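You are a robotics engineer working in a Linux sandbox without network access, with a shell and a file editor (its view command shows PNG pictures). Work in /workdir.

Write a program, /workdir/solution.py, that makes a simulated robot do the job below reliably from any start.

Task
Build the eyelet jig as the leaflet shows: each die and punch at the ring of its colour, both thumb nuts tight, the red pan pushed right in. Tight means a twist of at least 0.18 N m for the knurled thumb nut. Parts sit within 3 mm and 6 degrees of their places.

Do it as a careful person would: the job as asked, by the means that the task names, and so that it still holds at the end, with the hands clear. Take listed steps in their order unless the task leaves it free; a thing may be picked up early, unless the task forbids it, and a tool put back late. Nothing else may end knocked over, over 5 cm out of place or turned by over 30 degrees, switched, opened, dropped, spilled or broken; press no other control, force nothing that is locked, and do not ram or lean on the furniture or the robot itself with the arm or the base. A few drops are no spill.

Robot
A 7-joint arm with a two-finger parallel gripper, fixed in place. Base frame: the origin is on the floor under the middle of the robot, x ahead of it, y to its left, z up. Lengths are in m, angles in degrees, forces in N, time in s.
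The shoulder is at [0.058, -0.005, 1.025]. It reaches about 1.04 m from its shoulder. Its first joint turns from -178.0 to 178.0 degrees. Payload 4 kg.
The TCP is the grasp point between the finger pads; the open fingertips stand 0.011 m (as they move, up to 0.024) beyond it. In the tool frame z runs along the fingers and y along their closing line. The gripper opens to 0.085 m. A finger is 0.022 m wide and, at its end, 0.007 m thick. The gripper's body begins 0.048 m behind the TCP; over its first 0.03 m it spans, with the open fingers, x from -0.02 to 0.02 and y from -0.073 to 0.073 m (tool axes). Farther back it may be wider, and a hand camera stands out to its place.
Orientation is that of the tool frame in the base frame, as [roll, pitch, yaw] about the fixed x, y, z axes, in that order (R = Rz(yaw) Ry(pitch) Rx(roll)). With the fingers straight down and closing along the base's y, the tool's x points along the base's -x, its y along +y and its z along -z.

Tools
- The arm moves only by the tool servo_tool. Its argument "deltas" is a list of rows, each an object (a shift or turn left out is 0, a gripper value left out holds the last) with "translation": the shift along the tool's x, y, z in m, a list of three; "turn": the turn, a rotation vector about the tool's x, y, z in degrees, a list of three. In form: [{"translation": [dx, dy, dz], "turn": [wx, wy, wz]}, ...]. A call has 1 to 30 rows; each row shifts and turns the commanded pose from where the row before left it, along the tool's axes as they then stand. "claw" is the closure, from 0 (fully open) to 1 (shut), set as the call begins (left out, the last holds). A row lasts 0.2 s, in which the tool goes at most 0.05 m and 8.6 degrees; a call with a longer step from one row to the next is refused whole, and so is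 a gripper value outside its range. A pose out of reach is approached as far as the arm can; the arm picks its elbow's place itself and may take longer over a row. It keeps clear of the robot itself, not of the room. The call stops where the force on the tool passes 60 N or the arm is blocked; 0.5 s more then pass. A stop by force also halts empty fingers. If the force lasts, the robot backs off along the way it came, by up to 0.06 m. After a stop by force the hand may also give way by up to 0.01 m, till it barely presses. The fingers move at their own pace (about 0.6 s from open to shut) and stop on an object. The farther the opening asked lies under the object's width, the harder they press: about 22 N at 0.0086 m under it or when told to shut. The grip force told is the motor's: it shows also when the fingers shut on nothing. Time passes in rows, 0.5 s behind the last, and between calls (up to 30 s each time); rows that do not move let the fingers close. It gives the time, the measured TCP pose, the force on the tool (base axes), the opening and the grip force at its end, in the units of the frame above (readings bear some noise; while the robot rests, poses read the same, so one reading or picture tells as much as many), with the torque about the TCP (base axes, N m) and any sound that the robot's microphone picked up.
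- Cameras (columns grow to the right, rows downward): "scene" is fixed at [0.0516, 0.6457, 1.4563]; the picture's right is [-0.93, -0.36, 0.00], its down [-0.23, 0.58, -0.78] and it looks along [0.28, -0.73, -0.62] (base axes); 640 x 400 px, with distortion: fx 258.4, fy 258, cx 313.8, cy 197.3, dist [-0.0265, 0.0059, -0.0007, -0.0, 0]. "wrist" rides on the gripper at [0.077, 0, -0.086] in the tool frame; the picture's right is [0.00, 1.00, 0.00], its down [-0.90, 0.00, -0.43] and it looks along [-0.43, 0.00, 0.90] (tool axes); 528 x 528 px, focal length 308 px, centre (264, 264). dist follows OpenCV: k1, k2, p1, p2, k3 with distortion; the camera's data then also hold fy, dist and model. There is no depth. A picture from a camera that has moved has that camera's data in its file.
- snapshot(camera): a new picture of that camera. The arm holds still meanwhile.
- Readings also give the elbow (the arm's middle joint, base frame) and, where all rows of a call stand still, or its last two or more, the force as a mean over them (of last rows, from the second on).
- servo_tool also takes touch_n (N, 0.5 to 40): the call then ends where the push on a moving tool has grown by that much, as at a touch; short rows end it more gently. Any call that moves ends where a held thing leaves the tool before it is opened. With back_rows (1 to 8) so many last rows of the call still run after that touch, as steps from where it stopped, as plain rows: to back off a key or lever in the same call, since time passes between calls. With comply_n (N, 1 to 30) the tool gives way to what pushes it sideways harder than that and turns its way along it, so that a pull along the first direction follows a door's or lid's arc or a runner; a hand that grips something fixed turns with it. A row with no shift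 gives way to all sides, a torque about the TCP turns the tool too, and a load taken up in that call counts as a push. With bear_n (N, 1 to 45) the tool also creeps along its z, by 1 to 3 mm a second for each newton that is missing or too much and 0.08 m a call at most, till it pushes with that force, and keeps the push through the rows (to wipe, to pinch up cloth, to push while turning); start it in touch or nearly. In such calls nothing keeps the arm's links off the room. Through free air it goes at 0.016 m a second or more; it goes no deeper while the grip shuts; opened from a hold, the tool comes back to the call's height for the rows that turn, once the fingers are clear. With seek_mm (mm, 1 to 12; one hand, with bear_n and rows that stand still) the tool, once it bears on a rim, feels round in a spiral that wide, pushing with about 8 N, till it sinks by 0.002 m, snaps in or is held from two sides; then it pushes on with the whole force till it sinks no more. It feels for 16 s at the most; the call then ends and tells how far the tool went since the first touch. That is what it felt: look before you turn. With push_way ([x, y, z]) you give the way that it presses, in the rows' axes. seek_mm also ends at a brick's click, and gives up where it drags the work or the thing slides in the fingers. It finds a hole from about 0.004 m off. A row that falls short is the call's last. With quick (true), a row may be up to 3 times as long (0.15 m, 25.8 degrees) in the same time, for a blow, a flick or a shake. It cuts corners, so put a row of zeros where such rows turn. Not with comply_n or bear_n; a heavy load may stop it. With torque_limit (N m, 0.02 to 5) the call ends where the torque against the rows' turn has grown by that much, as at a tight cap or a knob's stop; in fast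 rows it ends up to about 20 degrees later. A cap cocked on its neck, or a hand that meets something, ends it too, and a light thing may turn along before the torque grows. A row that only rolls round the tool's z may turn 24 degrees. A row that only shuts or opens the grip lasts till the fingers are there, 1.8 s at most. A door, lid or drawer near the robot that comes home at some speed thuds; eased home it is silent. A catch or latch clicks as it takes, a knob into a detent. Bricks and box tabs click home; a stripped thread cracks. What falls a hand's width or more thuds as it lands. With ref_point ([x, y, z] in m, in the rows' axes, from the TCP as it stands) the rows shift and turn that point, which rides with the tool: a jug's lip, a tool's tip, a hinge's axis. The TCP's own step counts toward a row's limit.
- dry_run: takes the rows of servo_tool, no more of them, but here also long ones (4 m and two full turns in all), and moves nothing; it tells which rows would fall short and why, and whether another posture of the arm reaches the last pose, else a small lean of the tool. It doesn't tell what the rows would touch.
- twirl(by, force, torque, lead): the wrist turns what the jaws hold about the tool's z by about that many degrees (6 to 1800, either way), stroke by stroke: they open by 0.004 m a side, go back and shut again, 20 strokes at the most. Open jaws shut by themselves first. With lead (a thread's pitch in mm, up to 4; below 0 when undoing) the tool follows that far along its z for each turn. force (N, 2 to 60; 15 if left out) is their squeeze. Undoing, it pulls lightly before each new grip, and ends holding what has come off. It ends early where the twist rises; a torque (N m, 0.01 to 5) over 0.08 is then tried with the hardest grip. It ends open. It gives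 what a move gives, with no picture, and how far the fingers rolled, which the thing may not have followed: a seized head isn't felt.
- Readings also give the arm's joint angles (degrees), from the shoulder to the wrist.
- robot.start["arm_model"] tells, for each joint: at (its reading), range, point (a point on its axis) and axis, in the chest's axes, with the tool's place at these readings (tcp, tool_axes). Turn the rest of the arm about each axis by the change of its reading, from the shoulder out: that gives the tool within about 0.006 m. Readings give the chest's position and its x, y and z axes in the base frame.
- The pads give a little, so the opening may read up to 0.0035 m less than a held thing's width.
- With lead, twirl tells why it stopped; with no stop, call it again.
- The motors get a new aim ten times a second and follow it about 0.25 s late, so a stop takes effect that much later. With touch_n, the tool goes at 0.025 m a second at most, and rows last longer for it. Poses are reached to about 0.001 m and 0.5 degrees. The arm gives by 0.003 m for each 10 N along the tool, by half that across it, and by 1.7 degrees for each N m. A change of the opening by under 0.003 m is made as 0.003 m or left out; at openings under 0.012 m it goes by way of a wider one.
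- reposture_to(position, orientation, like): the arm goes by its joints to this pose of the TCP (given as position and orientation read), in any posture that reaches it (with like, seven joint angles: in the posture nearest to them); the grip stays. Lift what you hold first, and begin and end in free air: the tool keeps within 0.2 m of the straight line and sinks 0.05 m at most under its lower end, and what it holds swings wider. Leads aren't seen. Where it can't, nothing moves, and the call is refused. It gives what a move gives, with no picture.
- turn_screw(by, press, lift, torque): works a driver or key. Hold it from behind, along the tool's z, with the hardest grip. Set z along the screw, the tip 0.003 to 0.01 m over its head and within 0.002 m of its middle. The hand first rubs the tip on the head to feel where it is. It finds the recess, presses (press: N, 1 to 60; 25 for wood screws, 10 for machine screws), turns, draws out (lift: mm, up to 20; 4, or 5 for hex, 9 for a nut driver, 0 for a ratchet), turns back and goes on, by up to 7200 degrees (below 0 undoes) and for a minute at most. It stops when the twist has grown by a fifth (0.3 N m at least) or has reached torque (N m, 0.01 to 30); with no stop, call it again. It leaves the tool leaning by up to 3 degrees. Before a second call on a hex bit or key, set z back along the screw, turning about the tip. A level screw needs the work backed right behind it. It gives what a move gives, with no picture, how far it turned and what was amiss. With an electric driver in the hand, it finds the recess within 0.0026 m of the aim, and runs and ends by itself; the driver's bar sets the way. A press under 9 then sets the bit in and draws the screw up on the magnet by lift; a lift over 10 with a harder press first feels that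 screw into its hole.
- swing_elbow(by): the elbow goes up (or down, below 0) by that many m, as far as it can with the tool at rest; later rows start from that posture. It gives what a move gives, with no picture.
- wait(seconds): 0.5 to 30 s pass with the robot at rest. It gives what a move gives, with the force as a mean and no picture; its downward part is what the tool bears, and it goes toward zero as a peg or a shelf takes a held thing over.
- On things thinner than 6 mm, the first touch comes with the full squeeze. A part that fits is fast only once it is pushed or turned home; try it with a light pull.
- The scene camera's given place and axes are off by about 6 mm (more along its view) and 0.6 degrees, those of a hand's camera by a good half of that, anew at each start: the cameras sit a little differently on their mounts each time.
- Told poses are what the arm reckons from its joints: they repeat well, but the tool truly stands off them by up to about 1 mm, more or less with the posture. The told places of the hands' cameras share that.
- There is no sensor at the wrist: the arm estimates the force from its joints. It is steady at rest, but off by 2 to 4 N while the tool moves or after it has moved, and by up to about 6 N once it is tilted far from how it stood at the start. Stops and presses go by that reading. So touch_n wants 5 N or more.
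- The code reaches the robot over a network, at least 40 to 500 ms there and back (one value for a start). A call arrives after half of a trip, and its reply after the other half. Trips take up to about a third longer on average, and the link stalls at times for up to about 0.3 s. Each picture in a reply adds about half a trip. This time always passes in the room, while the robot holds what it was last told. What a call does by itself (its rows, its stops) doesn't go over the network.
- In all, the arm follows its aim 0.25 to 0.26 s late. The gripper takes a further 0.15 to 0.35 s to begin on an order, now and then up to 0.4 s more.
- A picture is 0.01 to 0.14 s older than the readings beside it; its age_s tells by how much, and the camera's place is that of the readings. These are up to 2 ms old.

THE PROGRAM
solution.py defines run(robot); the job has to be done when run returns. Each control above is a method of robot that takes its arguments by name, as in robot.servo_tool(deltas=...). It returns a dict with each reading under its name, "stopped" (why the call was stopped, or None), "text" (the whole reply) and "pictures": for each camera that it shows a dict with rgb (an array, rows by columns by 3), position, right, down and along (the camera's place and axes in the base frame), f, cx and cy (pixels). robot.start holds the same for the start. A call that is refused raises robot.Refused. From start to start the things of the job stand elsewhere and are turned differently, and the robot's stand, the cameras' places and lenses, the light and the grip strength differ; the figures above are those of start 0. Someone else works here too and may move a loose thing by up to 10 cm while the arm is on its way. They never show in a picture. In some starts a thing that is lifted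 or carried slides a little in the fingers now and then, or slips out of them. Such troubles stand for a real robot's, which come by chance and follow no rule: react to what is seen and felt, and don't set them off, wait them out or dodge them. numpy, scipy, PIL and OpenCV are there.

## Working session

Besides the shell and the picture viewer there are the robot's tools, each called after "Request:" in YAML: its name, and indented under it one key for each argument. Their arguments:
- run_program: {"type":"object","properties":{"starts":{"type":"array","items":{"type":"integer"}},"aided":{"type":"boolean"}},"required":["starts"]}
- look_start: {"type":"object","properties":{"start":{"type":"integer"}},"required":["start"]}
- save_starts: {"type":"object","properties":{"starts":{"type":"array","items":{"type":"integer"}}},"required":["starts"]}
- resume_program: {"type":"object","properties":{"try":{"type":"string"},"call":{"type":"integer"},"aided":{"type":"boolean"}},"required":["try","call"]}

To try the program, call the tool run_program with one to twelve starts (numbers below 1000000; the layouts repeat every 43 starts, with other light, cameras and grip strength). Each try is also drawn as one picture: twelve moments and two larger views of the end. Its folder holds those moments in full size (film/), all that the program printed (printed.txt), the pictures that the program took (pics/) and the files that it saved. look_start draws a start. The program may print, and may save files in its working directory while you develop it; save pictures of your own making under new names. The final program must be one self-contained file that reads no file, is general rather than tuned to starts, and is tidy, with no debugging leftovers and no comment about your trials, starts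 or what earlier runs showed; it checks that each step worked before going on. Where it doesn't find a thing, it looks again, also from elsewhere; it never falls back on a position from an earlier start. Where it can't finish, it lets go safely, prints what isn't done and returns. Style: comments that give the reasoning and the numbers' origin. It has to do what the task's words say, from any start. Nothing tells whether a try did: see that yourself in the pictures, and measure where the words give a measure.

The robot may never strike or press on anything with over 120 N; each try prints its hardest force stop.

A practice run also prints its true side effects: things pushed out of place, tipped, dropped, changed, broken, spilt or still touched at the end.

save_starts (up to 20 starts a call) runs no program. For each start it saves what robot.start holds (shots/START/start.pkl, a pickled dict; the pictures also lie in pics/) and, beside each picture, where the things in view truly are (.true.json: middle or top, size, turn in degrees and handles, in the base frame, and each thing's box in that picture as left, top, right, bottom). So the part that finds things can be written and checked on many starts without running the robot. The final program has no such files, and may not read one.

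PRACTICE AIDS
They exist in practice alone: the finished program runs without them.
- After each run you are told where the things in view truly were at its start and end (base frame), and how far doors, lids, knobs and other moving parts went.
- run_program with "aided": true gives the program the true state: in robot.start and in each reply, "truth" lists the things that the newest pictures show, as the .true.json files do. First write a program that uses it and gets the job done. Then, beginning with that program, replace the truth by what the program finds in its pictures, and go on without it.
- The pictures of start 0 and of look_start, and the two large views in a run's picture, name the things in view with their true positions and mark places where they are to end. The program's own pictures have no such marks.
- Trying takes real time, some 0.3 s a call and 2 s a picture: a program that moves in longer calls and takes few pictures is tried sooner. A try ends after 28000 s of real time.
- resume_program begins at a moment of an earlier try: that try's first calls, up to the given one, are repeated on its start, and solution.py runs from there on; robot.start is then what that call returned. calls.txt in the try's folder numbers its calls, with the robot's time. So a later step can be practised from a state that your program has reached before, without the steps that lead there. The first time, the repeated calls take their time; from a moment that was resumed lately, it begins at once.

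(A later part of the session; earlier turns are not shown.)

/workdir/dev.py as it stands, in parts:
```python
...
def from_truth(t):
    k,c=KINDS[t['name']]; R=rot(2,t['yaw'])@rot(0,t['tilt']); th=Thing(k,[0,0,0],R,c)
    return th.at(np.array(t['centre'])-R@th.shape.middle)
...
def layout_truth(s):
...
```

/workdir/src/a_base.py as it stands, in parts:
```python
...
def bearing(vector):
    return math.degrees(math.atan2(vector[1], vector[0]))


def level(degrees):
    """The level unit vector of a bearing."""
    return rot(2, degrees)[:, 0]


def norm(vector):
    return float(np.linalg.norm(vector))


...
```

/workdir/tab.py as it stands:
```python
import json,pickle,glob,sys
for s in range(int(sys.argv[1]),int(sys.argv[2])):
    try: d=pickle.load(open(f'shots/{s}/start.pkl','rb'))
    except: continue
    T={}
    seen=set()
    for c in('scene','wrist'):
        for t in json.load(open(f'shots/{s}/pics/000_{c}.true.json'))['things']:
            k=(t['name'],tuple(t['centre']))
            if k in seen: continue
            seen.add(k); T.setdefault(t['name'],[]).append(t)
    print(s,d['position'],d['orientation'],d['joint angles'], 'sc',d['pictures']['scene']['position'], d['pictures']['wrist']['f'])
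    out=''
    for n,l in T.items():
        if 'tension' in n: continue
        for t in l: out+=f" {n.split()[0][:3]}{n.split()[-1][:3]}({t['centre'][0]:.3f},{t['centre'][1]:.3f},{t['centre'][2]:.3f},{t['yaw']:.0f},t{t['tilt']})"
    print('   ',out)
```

```bash
cd /workdir && cat dev.py && cat t4.py && cat t8.py && cat t10.py
```

```text
import pickle,numpy as np,cv2,glob,json,os
import sol as S
from sol import *
np.set_printoptions(precision=2,suppress=True,linewidth=170)
def load(f,mount,width=0.085):
    d=pickle.load(open(f,'rb')); v=View(d['pic'],d['p'],d['R'],d.get('width',width),mount); v.truth=d.get('truth'); v.name=f; return v
def overlay(v,things,X=None,half=60,out=390,others=()):
    if X is None: c=v.centre; half=264
    else: c=v.project(np.array(X))
    s=out/(2*half); M=np.array([[s,0,out/2-c[0]*s],[0,s,out/2-c[1]*s]])
    im=cv2.warpAffine((v.rgb*(0.6+0.4*v.clear[...,None])).astype('u1')[:,:,::-1],M,(out,out),flags=cv2.INTER_CUBIC)
    im=(255*(im/255.)**0.75).astype('u1')
    for t in things:
        p,n=v.outline(t,list(things)+list(others))
        if len(p):
            for u in v.project(t.world(p))@M[:,:2].T+M[:,2]: cv2.circle(im,tuple(np.round(u*16).astype(int)),14 if s>1.5 else 8,(255,0,255),-1,cv2.LINE_AA,4)
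    return im
def show(ims,cols=4,f='pics/m.png'):
    ims=list(ims)
    while len(ims)%cols: ims.append(ims[0]*0)
    cv2.imwrite(f,np.vstack([np.hstack(ims[i:i+cols]) for i in range(0,len(ims),cols)]))
KINDS={'eyelet jig base':('base','blue'),'slug pan':('pan','red'),'brass die':('die','brass'),'black die':('die','black'),'brass punch':('punch','brass'),'black punch':('punch','black'),
       'guide bridge':('bridge','steel'),'spacer tube':('spacer','steel'),'knurled thumb nut':('nut','steel'),'punch block':('block','wood')}
def from_truth(t):
    k,c=KINDS[t['name']]; R=rot(2,t['yaw'])@rot(0,t['tilt']); th=Thing(k,[0,0,0],R,c)
    return th.at(np.array(t['centre'])-R@th.shape.middle)
def dataset():
    return sorted(glob.glob('runs/01[12]_start*'),key=lambda s:int(s.split('start')[1]))
def truth_of(D):
    T={}
    for f in sorted(glob.glob(D+'/*.pkl')):
        for t in pickle.load(open(f,'rb'))['truth']: T[(t['name'],tuple(t['centre']))]=t
    return list(T.values())
def scene(D,pat='[CSW]*'):
    m=np.load(D+'/mount.npy'); mount=m[:6].copy(); T=truth_of(D)
    th=[from_truth(t) for t in T if t['name'] in KINDS]; th=[t.at(t.p+[0,0,m[6]-.74]) for t in th]
    return [load(f,mount) for f in sorted(glob.glob(D+'/'+pat+'.pkl'))],th,m[6],T
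def layout_truth(s):
    T={}
    for k in (s,s+43):
        for c in('scene','wrist'):
            f=f'shots/{k}/pics/000_{c}.true.json'
            if os.path.exists(f):
                for t in json.load(open(f))['things']: T[(t['name'],tuple(t['centre']))]=t
    for D in dataset():
        if int(D.split('start')[1])%43==s:
            for t in truth_of(D): T[(t['name'],tuple(t['centre']))]=t
    return list(T.values())
PAL={GREEN:(70,130,70),BLUE:(220,120,30),RED:(40,40,230),WOOD:(70,140,200),BRASS:(0,240,255),GREY:(170,170,170),BROWN:(70,80,110)}
def flagim(f):
    im=np.zeros(f.shape+(3,),'u1')
    for k,c in PAL.items(): im[f&k>0]=c
    im[f&DARK>0]=(60,0,60)
    return im
from dev import *
MF=np.diag([.004]*3+[.006]*3)
out={}
for D in dataset():
    mount=np.zeros(6); T=truth_of(D); th=[from_truth(t) for t in T if t['name'] in KINDS]
    b=[t for t in th if t.kind=='base'][0]; b0=b
    b=b.at(np.r_[b.p[:2],pickle.load(open(D+'/touch.pk','rb'))[2]-.024-.036])
    V=[load(D+f'/C{i}.pkl',mount) for i in range(4)]
    found=[]
    for v in V:
        sh=lattice(spread(.008,.001),spread(.008,.001),[0]); a=agreement(b,[v],shifts=sh)
        t=refine(b.at(b.p+sh[a.argmax()]),[v]); found+=matches(t,[v],[],1.5)
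    b=settle_on(b,found,freedom_of(),1.0,MF)
    V+=[load(f,mount) for f in sorted(glob.glob(D+'/S??.pkl'))]
    for r in (3,2,1.5): b=settle_on(b,matches(b,V,[],r),freedom_of(),r/3,MF)
    print(D[9:],len(th),(b.p-b0.p)*1000,round(wrap(b.yaw-b0.yaw),2),mount[:3]*1000,np.degrees(mount[3:]),agreement(b,V))
    np.save(D+'/mount.npy',np.r_[mount,b.p[2]])
from dev import *
import time,sys
KIT=[('pan','red'),('block','wood'),('bridge','steel'),('die','brass'),('die','black'),('punch','brass'),('punch','black'),('spacer','steel'),('nut','steel'),('spacer','steel'),('nut','steel')]
for D in dataset()[int(sys.argv[1]):int(sys.argv[2])]:
    V,th,z,T=scene(D); b=[t for t in th if t.kind=='base'][0]; t0=time.time()
    b=refine(b,showing(b,V)); L,back=find_leaflets(V,b,bearing(b.p-[.058,0,0]))
    F=find_parts(V,b.p,.38,KIT,[b]+L); line=D[9:]+f' {len(F)} back {back:.1f}'
    lt=[t for t in T if t['name']=='eyelet jig leaflet']
    if lt:
        lt=lt[0]; l=min(L[1:],key=lambda l:norm(l.middle-lt['centre'])); n=level(lt['yaw']+90); c=np.array(lt['centre'])-n*.0825
        e=l.world([[0,l.shape.boxes[0,1,0],0],[0,l.shape.boxes[0,1,1],0]]); line+=f' leaf {((e-c)@rot(2,lt["yaw"]+90))[:,:2].ravel()*1000-[0,-210,0,210]}'
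    for c in F:
        near=min(th,key=lambda t:norm(t.middle-c.middle)); d=c.middle-near.middle
        ok=str(near)==str(c) and norm(d)<.004 and abs(near.tilt-c.tilt)<10
        a=agreement(c,showing(c,V),F+[b]+L)[0]
        line+=f" {c.kind[:3]}{a*100:.0f}"+('' if ok else f' !!{near} {d*1000} {c.tilt:.0f} {near.tilt:.0f}!!')
    G=Ground(V,b.p,back,[b]+F+L[1:]); print(line,round(time.time()-t0))
    im=np.zeros(G.room.shape+(3,),'u1')+90; im[G.inland>0]=(70,130,70); im[G.room<0]=(0,0,160); C=G.chart.cells
    for t in [b]+F+L: 
        for h in (.005,.02): im[t.distance(C.reshape(-1,3)+UP*h).reshape(C.shape[:2])<0]=255 if t in L else (255,200,0)
    pickle.dump(dict(im=im[::-1,::-1][100:400,15:-15].copy(),things=[b]+F,L=L,back=back),open(D+'/found.pk','wb'))
from dev import *
import time
for D in dataset():
    V,th,z,T=scene(D,'C0'); b=[t for t in th if t.kind=='base'][0]; m=np.zeros(6)
    for f in sorted(glob.glob(D+'/W?.pkl')):
        v=load(f,m); t0=time.time(); s=spot_base(v)
        if s is None: print(f,None); continue
        L,back=find_leaflets([v],s,bearing(s.p-[.058,0,0])); F=pickle.load(open(D+'/found.pk','rb'))
        print(f[9:],(s.p-b.p)*1000,round(wrap(s.yaw-b.yaw),1),agreement(s,[v]),round(back-F['back'],1),[(l.p-F['L'][0].p)@level(back)*1000//1 for l in L],round(time.time()-t0,1))
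```

```bash
cd /workdir && cat x_data.py && ls && ls runs && python tab.py 0 2
```

```text
import pickle
def run(robot):
    a=Arm(robot); n=[]
    def snap(tag):
        o=robot.snapshot(camera='wrist'); n.extend(o['truth'])
        pickle.dump(dict(pic=o['pictures']['wrist'],truth=o.get('truth'),p=a.p,R=a.R,width=a.width),open(f'{tag}.pkl','wb'))
    def go(pose):
        path=a.sweep(*pose)
        if path is None: print('no sweep'); a.repose(*pose); return
        st=a.follow(path); q=a.reply['joint angles']
        pass
        if abs(q[2])>20: a.repose(*pose)
    a.line(np.r_[a.p[:2],1.08])
    sw=math.copysign(90,a.reply['joint angles'][6])
    a.repose(np.r_[(a.shoulder+level(10)*0.47)[:2],1.08],tool_frame(10+sw)); snap('W0')
    B=[t for t in n+robot.start['truth'] if t['name']=='eyelet jig base'][0]
    c=np.array(B['centre'])+rot(2,B['yaw'])@[0,.0125,0]; c[2]=.776
    if abs(a.azimuth(c)-10)>25: go((np.r_[(a.shoulder+level(50)*0.47)[:2],1.08],tool_frame(50+sw))); snap('W1')
    s=np.sign(sw)
    for i,(swing,shift) in enumerate(((135,(-.03,.05)),(45,(0,-.04)),(-45,(-.03,.05)),(-135,(0,-.04)))):
        go(a.gaze(c,s*swing,0.14,shift=shift)); snap(f'C{i}')
    az=a.azimuth(c); top=c-[0,0,.036]
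    for j,(swing,out,lean,ts) in enumerate(((-s*90,0.04,0,(-.26,-.13,0,.13,.26)),(s*90,-0.08,15,(.26,.13,0,-.13,-.26)))):
        for i,t in enumerate(ts):
            go(a.gaze(top+rot(2,az)@[out,t,0],swing,0.23,lean)); snap(f'S{j}{i}')
    R=tool_frame(B['yaw']+(0 if abs(wrap(B['yaw']-az))<150 else 180)); p=c+[0,0,.024]-level(az)*0.02
    go((p+[0,0,.07],R)); a.grip(0); a.line(p+[0,0,.01]); a.line(p-[0,0,.008],step=.002,touch_n=6)
    pickle.dump(a.p,open('touch.pk','wb')); a.line(p+[0,0,.07])
build.sh
dev.py
exp1.py
kin0.py
lib0.py
mont.py
mount1.npy
o1.txt
o2.txt
pics
runs
shots
sol.py
solution.py
src
start0
t1.py
t10.py
t2.py
t3.py
t4.py
t5.py
t6.py
t7.py
t8.py
t9.py
tab.py
tri.py
x_data.py
002_start1
005_start1
006_start24
007_start1
008_start1
009_start1
010_start43
010_start69
010_start79
011_start43
011_start69
011_start79
012_start45
012_start47
012_start48
012_start55
012_start56
012_start64
012_start67
012_start68
012_start71
012_start81
012_start83
012_start85
0 [0.4401, 0.1335, 1.0498] [-180.0, 0.0, -180.0] [-23.3, 24.1, -62.4, 88.9, 21.5, 80.1, 139.2] sc [0.0516 0.6457 1.4563] 307.9
     eyebas(0.746,0.188,0.787,96,t0) slupan(0.614,0.289,0.747,6,t0) bradie(0.689,0.312,0.750,2,t0) brapun(0.774,0.428,0.778,-90,t0) bladie(0.609,0.378,0.750,-79,t0) blapun(0.753,0.350,0.773,171,t0) guibri(0.579,0.060,0.748,141,t0) spatub(0.639,0.210,0.755,133,t0) spatub(0.692,0.056,0.755,166,t0) knunut(0.741,-0.002,0.747,2,t0) knunut(0.625,-0.065,0.747,160,t0)
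1 [0.5423, -0.0362, 0.9922] [-179.9, 0.0, -179.9] [20.4, 29.2, 39.8, 83.6, -18.9, 73.9, -158.8] sc [0.0531 0.497  1.296 ] 307.9
     eyebas(0.560,0.200,0.787,-90,t0) slupan(0.442,0.290,0.747,-92,t0) bradie(0.472,0.368,0.750,153,t0) brapun(0.641,0.399,0.773,116,t0) bladie(0.548,0.451,0.750,-109,t0) blapun(0.598,0.350,0.778,-90,t0) guibri(0.550,-0.051,0.748,179,t0) spatub(0.481,0.197,0.755,-123,t0) spatub(0.428,0.168,0.755,93,t0) knunut(0.609,0.036,0.747,28,t0) knunut(0.538,0.031,0.747,108,t0)
```

View /workdir/start0/pics/000_scene.png

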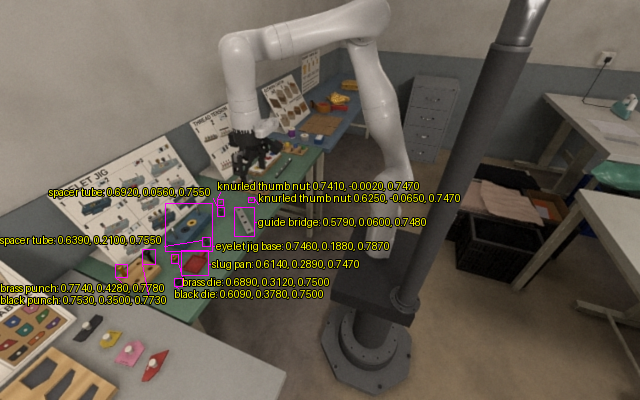

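```bash
cd /workdir && cat exp1.py && cat shots/0/pics/000_wrist.true.json | head -c 1500; ls pics | head -50
```

```text
class A2(Arm):
    def __init__(s,robot):
        super().__init__(robot); s.k=Kin(robot.start); s.cp=s.p.copy(); s.cR=s.R.copy()
    def rep(s,tag):
        o=s.o; print(f"{tag:14s} t{o['time_s']:.0f} p{np.round(s.p*1000,1)} F{o['ft_force']} T{o['torque']} w{o['grip_width']} g{o['grip_force']} {o['stopped'] or ''}",[l for l in o['text'].split('\n') if l.split(':')[0] not in('time_s','position','orientation','ft_force','torque','grip_width','grip_force','joint angles','elbow','chest position','chest axes','stops so far') and not l.startswith('joints allow')])
    def go(s,p,R):
        p=np.array(p);q=s.k.ik(p,R)
        s.take(s.r.reposture_to(position=list(p),orientation=rpy(R),like=list(q))); s.cp=p;s.cR=R
    def line(s,p,R=None,step=0.025,**k):
        R=s.cR if R is None else R; p=np.array(p)
        s.p,s.R=s.cp,s.cR; rows=s.rows(p,R,step)
        s.take(s.r.servo_tool(deltas=rows,**k))
        if s.o['stopped']: s.cp,s.cR=s.p.copy(),s.R.copy()
        else: s.cp,s.cR=p,R
    def dz(s,d,**k): s.line(s.cp+[0,0,d],**k)
    def grip(s,w): s.take(s.r.servo_tool(deltas=[{}],claw=float(np.clip(1-w/0.0852,0,1))))
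    def pick(s,xy,z,yaw,w,tag):
        s.go([*xy[:2],0.90],Rz(yaw)@DOWN); s.grip(w+0.014); s.line([*xy[:2],z+0.024]); s.grip(0); s.rep(tag+' grip'); s.line([*xy[:2],0.90]); s.rep(tag+' up'); s.snap(tag+'_held')
    def drop(s,w): s.grip(w+0.012); s.line([*s.cp[:2],0.92])
{"time_s": 0.0, "things": [{"name": "eyelet jig base", "centre": [0.746, 0.188, 0.787], "size": [0.17, 0.1, 0.094], "yaw": 96.0, "tilt": 0, "foot_top_z": [0.74, 0.834], "box": [241, 341, 352, 414]}, {"name": "slug pan", "centre": [0.614, 0.289, 0.747], "size": [0.058, 0.087, 0.015], "yaw": 6.0, "tilt": 0, "foot_top_z": [0.74, 0.755], "box": [337, 283, 400, 324]}, {"name": "brass die", "centre": [0.689, 0.312, 0.75], "size": [0.022, 0.021, 0.021], "yaw": 2.0, "tilt": 0, "foot_top_z": [0.74, 0.761]}, {"name": "brass punch", "centre": [0.774, 0.428, 0.778], "size": [0.02, 0.02, 0.066], "yaw": -90.0, "tilt": 0, "foot_top_z": [0.745, 0.811]}, {"name": "black die", "centre": [0.609, 0.378, 0.75], "size": [0.022, 0.021, 0.021], "yaw": -79.0, "tilt": 0, "foot_top_z": [0.74, 0.761], "box": [421, 295, 440, 312]}, {"name": "black punch", "centre": [0.753, 0.35, 0.773], "size": [0.02, 0.02, 0.066], "yaw": 171.0, "tilt": 0, "foot_top_z": [0.74, 0.806]}, {"name": "guide bridge", "centre": [0.579, 0.06, 0.748], "size": [0.164, 0.028, 0.016], "yaw": 141.0, "tilt": 0, "foot_top_z": [0.74, 0.756], "box": [174, 235, 256, 328]}, {"name": "spacer tube", "centre": [0.639, 0.21, 0.755], "size": [0.019, 0.018, 0.03], "yaw": 133.0, "tilt": 0, "foot_top_z": [0.74, 0.77], "box": [307, 310, 323, 332]}, {"name": "spacer tube", "centre": [0.692, 0.056, 0.755], "size": [0.019, 0.018, 0.03], "yaw": 166.0, "tilt": 0, "foot_top_z": [0.74, 0.77], "box": [208, 338, 222, 360]}, {"name": "knurled thumb nut", "cenm.png
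m2.png
sc0.jpg
sc1.jpg
sc2.jpg
sc3.jpg
```

```bash
cd /workdir && cat > t11.py <<'E'
from dev import *
sh=np.array([.058,-.005,1.025])
for s in range(43):
    T=layout_truth(s); th=[from_truth(t) for t in T if t['name'] in KINDS]
    b=[t for t in th if t.kind=='base'][0]
    lt=[t for t in T if t['name']=='eyelet jig leaflet']
    back=lt[0]['yaw']+90 if lt else np.nan
    r=lambda t:norm((t.middle-sh)[:2])
    print(s,len(th),f'base r{r(b):.2f} az{bearing(b.p-sh):.0f} yaw{b.yaw:.0f} back{back:.0f} rmax',' '.join(f'{t.kind[:3]}{r(t):.2f}' for t in th if r(t)>.72 or r(t)<.42), 'v range %.2f %.2f'%tuple(np.percentile([(t.middle-b.p)@level(back+90) for t in th],[0,100])), 'u %.2f %.2f'%tuple(np.percentile([(t.middle-b.p)@level(back) for t in th],[0,100])))
E
python t11.py
```

```text
0 12 base r0.71 az16 yaw96 back0 rmax pun0.84 pun0.78 blo0.80 v range -0.25 0.24 u -0.15 0.04
1 11 base r0.54 az22 yaw-90 backnan rmax spa0.41 v range nan nan u nan nan
2 12 base r0.58 az7 yaw-81 back1 rmax  v range -0.20 0.27 u -0.16 0.03
3 11 base r0.61 az10 yaw-90 backnan rmax spa0.40 v range nan nan u nan nan
4 12 base r0.62 az13 yaw131 back0 rmax spa0.73 v range -0.22 0.24 u -0.15 0.13
5 12 base r0.60 az0 yaw-90 back1 rmax pun0.80 v range -0.23 0.29 u -0.17 0.17
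6 12 base r0.51 az6 yaw-90 back1 rmax pan0.41 bri0.37 spa0.39 nut0.39 v range -0.18 0.24 u -0.17 0.07
7 12 base r0.67 az11 yaw87 backnan rmax pun0.81 pun0.74 blo0.72 v range nan nan u nan nan
8 12 base r0.56 az11 yaw-90 backnan rmax pun0.75 v range nan nan u nan nan
9 12 base r0.58 az4 yaw-87 back1 rmax  v range -0.22 0.26 u -0.17 0.04
10 11 base r0.67 az13 yaw-90 backnan rmax pun0.75 die0.73 pun0.78 spa0.72 nut0.72 v range nan nan u nan nan
11 12 base r0.60 az0 yaw-90 backnan rmax  v range nan nan u nan nan
12 15 base r0.66 az9 yaw-90 back0 rmax pun0.84 v range -0.26 0.24 u -0.14 0.10
13 12 base r0.54 az22 yaw-90 back0 rmax bri0.37 v range -0.17 0.25 u -0.18 0.02
14 12 base r0.55 az6 yaw-90 backnan rmax bri0.40 spa0.41 v range nan nan u nan nan
15 12 base r0.54 az22 yaw-90 backnan rmax bri0.38 spa0.32 v range nan nan u nan nan
16 12 base r0.62 az14 yaw-90 backnan rmax pun0.82 v range nan nan u nan nan
17 12 base r0.55 az6 yaw-90 back0 rmax  v range -0.23 0.28 u -0.14 0.07
18 12 base r0.62 az14 yaw-90 back0 rmax pun0.76 pun0.75 v range -0.23 0.19 u -0.18 0.08
19 11 base r0.54 az22 yaw-90 backnan rmax pan0.37 bri0.36 v range nan nan u nan nan
20 11 base r0.67 az13 yaw-90 backnan rmax pun0.79 die0.72 pun0.75 spa0.73 nut0.73 v range nan nan u nan nan
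21 12 base r0.68 az7 yaw93 back0 rmax pun0.84 v range -0.31 0.20 u -0.15 0.12
22 12 base r0.58 az11 yaw-94 back-2 rmax pun0.73 v range -0.27 0.24 u -0.16 0.13
23 11 base r0.68 az17 yaw-90 backnan rmax pun0.81 die0.73 pun0.78 v range nan nan u nan nan
24 14 base r0.60 az13 yaw86 back2 rmax  v range -0.25 0.21 u -0.16 0.06
25 12 base r0.65 az5 yaw-90 back1 rmax pun0.85 nut0.75 v range -0.26 0.23 u -0.19 0.15
26 12 base r0.70 az0 yaw-90 back0 rmax pun0.85 pun0.90 v range -0.27 0.22 u -0.17 0.18
27 11 base r0.53 az17 yaw-90 backnan rmax bri0.40 spa0.40 spa0.40 nut0.41 v range nan nan u nan nan
28 12 base r0.61 az10 yaw-90 back-1 rmax  v range -0.23 0.24 u -0.16 0.01
29 12 base r0.57 az15 yaw-90 backnan rmax pun0.72 v range nan nan u nan nan
30 11 base r0.67 az13 yaw-90 backnan rmax pun0.81 pun0.75 v range nan nan u nan nan
31 11 base r0.53 az17 yaw-90 backnan rmax bri0.36 v range nan nan u nan nan
32 12 base r0.65 az5 yaw-90 backnan rmax  v range nan nan u nan nan
33 12 base r0.61 az10 yaw-90 backnan rmax pun0.74 v range nan nan u nan nan
34 12 base r0.50 az1 yaw-90 back0 rmax pan0.37 bri0.41 spa0.34 v range -0.25 0.25 u -0.18 0.07
35 11 base r0.65 az5 yaw-90 backnan rmax pun0.78 pun0.75 spa0.77 nut0.74 v range nan nan u nan nan
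36 12 base r0.54 az60 yaw-45 back45 rmax  v range -0.26 0.25 u -0.14 0.07
37 12 base r0.51 az6 yaw-90 back-1 rmax pan0.38 spa0.41 v range -0.27 0.21 u -0.14 0.10
38 12 base r0.59 az20 yaw-90 back0 rmax pun0.73 v range -0.21 0.24 u -0.13 0.08
39 11 base r0.66 az9 yaw-90 backnan rmax pun0.80 pun0.76 v range nan nan u nan nan
40 12 base r0.63 az11 yaw-91 back0 rmax pun0.72 spa0.80 spa0.73 v range -0.29 0.23 u -0.17 0.14
41 11 base r0.65 az5 yaw-90 backnan rmax pun0.74 pun0.76 nut0.73 v range nan nan u nan nan
42 12 base r0.64 az18 yaw-90 back0 rmax pun0.78 spa0.78 v range -0.23 0.23 u -0.15 0.07
```

```bash
cd /workdir && grep -v '^$' runs/008_start1/printed.txt | cut -c1-330 | tail -42; cat runs/008_start1/calls.txt | tail -5
```

```text
brass die grip t63 p[472.2 368.2 775.2] F[-0.2, 0.1, -0.7] T[-0.03, -0.06, 0.18] w0.0219 g22.1  ['mean force: [-0.21, -0.07, -0.85]']
brass die up   t65 p[471.7 368.2 899.9] F[-1.6, 0.9, -1.1] T[-0.13, -0.22, 0.1] w0.0219 g21.7  []
brass die over t72 p[572.7 219.1 815.3] F[-0.9, 0.7, -1.4] T[-0.09, -0.09, 0.1] w0.0219 g21.6  []
touch          t75 p[572.9 219.  800.8] F[-1.6, 0.5, 2.8] T[-0.11, -0.19, 0.16] w0.0219 g22.4  []
seek           t92 p[573.1 218.5 800.8] F[-1.4, 7.0, 6.3] T[-0.16, -0.02, 0.03] w0.0219 g21.8  ['mean force: [-1.35, 0.47, 7.61]', 'the tool went since the first touch: [0.0002, -0.0005, 0.0001]']
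black die grip t102 p[548.4 451.2 775.2] F[-0.2, -0.2, 0.3] T[0.01, 0.05, 0.08] w0.0216 g22.3  ['mean force: [-0.27, -0.13, 0.23]']
black die up   t103 p[547.9 450.4 899.6] F[-0.5, 0.1, -0.7] T[-0.03, -0.01, 0.21] w0.0216 g21.4  []
black die over t107 p[574.8 180.8 815.3] F[0.4, 2.2, -0.7] T[-0.22, 0.26, 0.16] w0.0216 g21.8  []
touch          t109 p[574.4 180.7 811.1] F[-0.2, 0.8, -0.3] T[-0.08, 0.29, 0.23] w0.0216 g22.4 stopped in row 6: the force on the tool changed by as much as was asked; the commanded pose now lies on the row's line, as far along as the tool got ["stopped in row 6: the force on the tool changed by as much as was asked; the command
seek           t114 p[571.5 180.8 800.8] F[-1.5, 0.2, 0.1] T[0.03, -0.02, 0.24] w0.0216 g22.1 stopped in row 3: it sank and bears again, or is held from two sides; the commanded pose is now the measured one ['mean force: [-0.92, 0.8, 5.28]', 'the tool went since the first touch: [-0.0031, -0.0001, -0.0101]', 'stopped in row 3: i
sp grip        t126 p[449.9  80.4 779.3] F[0.2, 0.6, 0.6] T[-0.14, 0.08, 0.12] w0.018 g22.2  ['mean force: [0.07, 0.65, 0.69]']
sp up          t127 p[449.6  79.4 900.5] F[0.0, 0.7, -0.4] T[-0.04, 0.15, 0.15] w0.018 g22.1  []
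sp0.066 over   t133 p[572.7 266.2 877.2] F[-0.5, 1.4, 0.2] T[-0.26, -0.08, 0.1] w0.018 g22.0  []
touch          t138 p[573.  265.9 815.8] F[-1.7, 0.2, 3.1] T[0.02, 0.0, 0.2] w0.018 g21.8  []
sp grip        t149 p[449.3  20.2 779. ] F[-0.2, 2.6, 0.7] T[-0.38, -0.04, 0.15] w0.018 g22.2  ['mean force: [-0.23, 2.61, 0.55]']
sp up          t150 p[449.8  19.7 900.1] F[-0.6, 0.4, -1.9] T[-0.02, -0.07, 0.09] w0.018 g22.0  []
sp-0.066 over  t156 p[574.  133.9 877. ] F[-1.1, 0.8, -0.2] T[-0.12, -0.04, 0.1] w0.018 g22.0  []
touch          t161 p[572.9 134.  815.3] F[-1.6, 0.7, 0.9] T[-0.06, 0.04, 0.06] w0.018 g21.7 stopped in row 22: the force on the tool changed by as much as was asked; the commanded pose now lies on the row's line, as far along as the tool got ["stopped in row 22: the force on the tool changed by as much as was asked; the command
bridge grip    t170 p[550.1 -50.9 766.4] F[-1.4, 1.5, 4.8] T[-0.09, 0.41, 0.28] w0.0281 g22.3  ['mean force: [-1.13, 0.99, 0.38]']
bridge up      t172 p[550.1 -51.3 900.5] F[-0.9, 0.4, -1.8] T[-0.03, -0.14, 0.24] w0.0281 g21.7  []
bridge over    t180 p[572.6 199.6 864.6] F[-0.5, 0.1, -1.1] T[0.02, -0.05, 0.24] w0.0281 g21.3  []
touch          t183 p[572.7 200.3 832.6] F[-1.4, 0.3, 1.5] T[0.03, -0.14, 0.29] w0.0281 g21.4 stopped in row 13: the force on the tool changed by as much as was asked; the commanded pose now lies on the row's line, as far along as the tool got ["stopped in row 13: the force on the tool changed by as much as was asked; the comman
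nut0 grip      t196 p[608.8  36.  766.3] F[-0.7, 0.9, 0.6] T[-0.1, -0.01, 0.14] w0.0257 g21.9  ['mean force: [-0.81, 1.06, 0.51]']
nut0 up        t198 p[608.3  35.9 899.8] F[-0.8, 1.3, -1.8] T[-0.17, 0.03, 0.14] w0.0257 g21.8  []
nut0 over      t201 p[571.9 266.  865. ] F[-0.9, 1.2, 0.4] T[-0.26, -0.08, 0.19] w0.0257 g21.6  []
touch          t203 p[572.1 266.  855.8] F[-0.9, -0.1, 1.2] T[-0.11, -0.05, 0.24] w0.0252 g21.6 stopped in row 6: the force on the tool changed by as much as was asked; the commanded pose now lies on the row's line, as far along as the tool got ["stopped in row 6: the force on the tool changed by as much as was asked; the comman
twirl          t266 p[572.9 266.6 852.1] F[-1.1, 0.9, -0.1] T[-0.08, -0.1, 0.08] w0.0381 g0.0  ['mean force: [-1.13, 0.66, -0.87]', 'fingers rolled: 880.0', 'strokes: 6']
twirl          t337 p[572.9 266.4 848.2] F[-1.3, 1.2, 1.0] T[-0.11, -0.16, 0.17] w0.0381 g0.0  ['mean force: [-1.3, 1.0, 1.08]', 'fingers rolled: 900.0', 'strokes: 6']
twirl          t397 p[572.8 265.8 846.8] F[-0.1, -0.1, -1.6] T[-0.01, -0.01, 0.14] w0.0381 g0.1 the twist at the wrist rose to the torque asked for ['mean force: [-0.14, -0.1, -1.59]', 'fingers rolled: 406.0', 'strokes: 6', 'stopped: the twist at the wrist rose to the torque asked for']
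nut1 grip      t406 p[537.9  31.1 766.7] F[-0.9, 0.4, 0.8] T[-0.17, -0.15, 0.1] w0.0248 g21.7  ['mean force: [-1.05, 0.43, 0.79]']
nut1 up        t408 p[537.9  30.9 900.8] F[-1.6, 0.6, -0.5] T[-0.12, -0.13, -0.06] w0.0248 g21.7  []
nut1 over      t411 p[572.2 133.6 865. ] F[-0.9, 0.2, 1.4] T[-0.01, -0.09, 0.15] w0.0248 g21.5  []
touch          t413 p[573.2 134.1 860.1] F[0.1, 1.5, 0.0] T[-0.22, 0.09, 0.19] w0.0248 g22.0 stopped in row 6: the force on the tool changed by as much as was asked; the commanded pose now lies on the row's line, as far along as the tool got ["stopped in row 6: the force on the tool changed by as much as was asked; the commanded
twirl          t476 p[572.7 134.3 857. ] F[-1.0, -0.1, -0.2] T[-0.04, -0.05, 0.02] w0.0381 g0.0  ['mean force: [-0.95, -0.32, -0.96]', 'fingers rolled: 900.0', 'strokes: 6']
twirl          t547 p[572.4 134.  853.3] F[-0.4, 0.5, -0.2] T[-0.11, -0.07, 0.17] w0.0381 g0.0  ['mean force: [-0.44, 0.45, -0.16]', 'fingers rolled: 900.0', 'strokes: 6']
twirl          t610 p[571.9 134.3 852.1] F[0.3, 1.3, 0.6] T[-0.26, 0.19, 0.06] w0.0381 g0.0 the twist at the wrist rose to the torque asked for ['mean force: [0.1, 1.28, 0.58]', 'fingers rolled: 553.0', 'strokes: 6', 'stopped: the twist at the wrist rose to the torque asked for']
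black punch grip t618 p[597.7 350.1 821.3] F[-1.2, 0.9, 0.9] T[-0.12, -0.18, 0.22] w0.0201 g21.5  ['mean force: [-1.07, 0.87, 0.8]']
black punch up t620 p[597.8 350.2 900.7] F[0.4, 2.2, -0.7] T[-0.38, 0.17, 0.05] w0.0201 g21.7  []
touch          t630 p[572.7 181.3 862.3] F[-0.5, 1.1, 1.3] T[-0.19, -0.01, 0.28] w0.0201 g21.9 stopped in row 16: the force on the tool changed by as much as was asked; the commanded pose now lies on the row's line, as far along as the tool got ["stopped in row 16: the force on the tool changed by as much as was asked; the comma
brass punch grip t641 p[640.5 399.  815.7] F[0.1, 0.9, 0.8] T[-0.16, 0.18, 0.12] w0.0196 g21.3  ['mean force: [0.15, 0.91, 0.85]']
brass punch up t643 p[640.9 398.8 899.2] F[-0.4, 0.6, -1.3] T[-0.1, 0.02, 0.21] w0.0196 g21.8  []
touch          t654 p[572.7 219.5 861.6] F[-0.9, 1.4, 0.4] T[-0.28, -0.01, 0.15] w0.0196 g21.6 stopped in row 17: the force on the tool changed by as much as was asked; the commanded pose now lies on the row's line, as far along as the tool got ["stopped in row 17: the force on the tool changed by as much as was asked; the comma
161 653.8 s servo_tool
162 654.8 s servo_tool
163 656.0 s servo_tool
164 657.2 s reposture_to
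165 657.3 s snapshot
```

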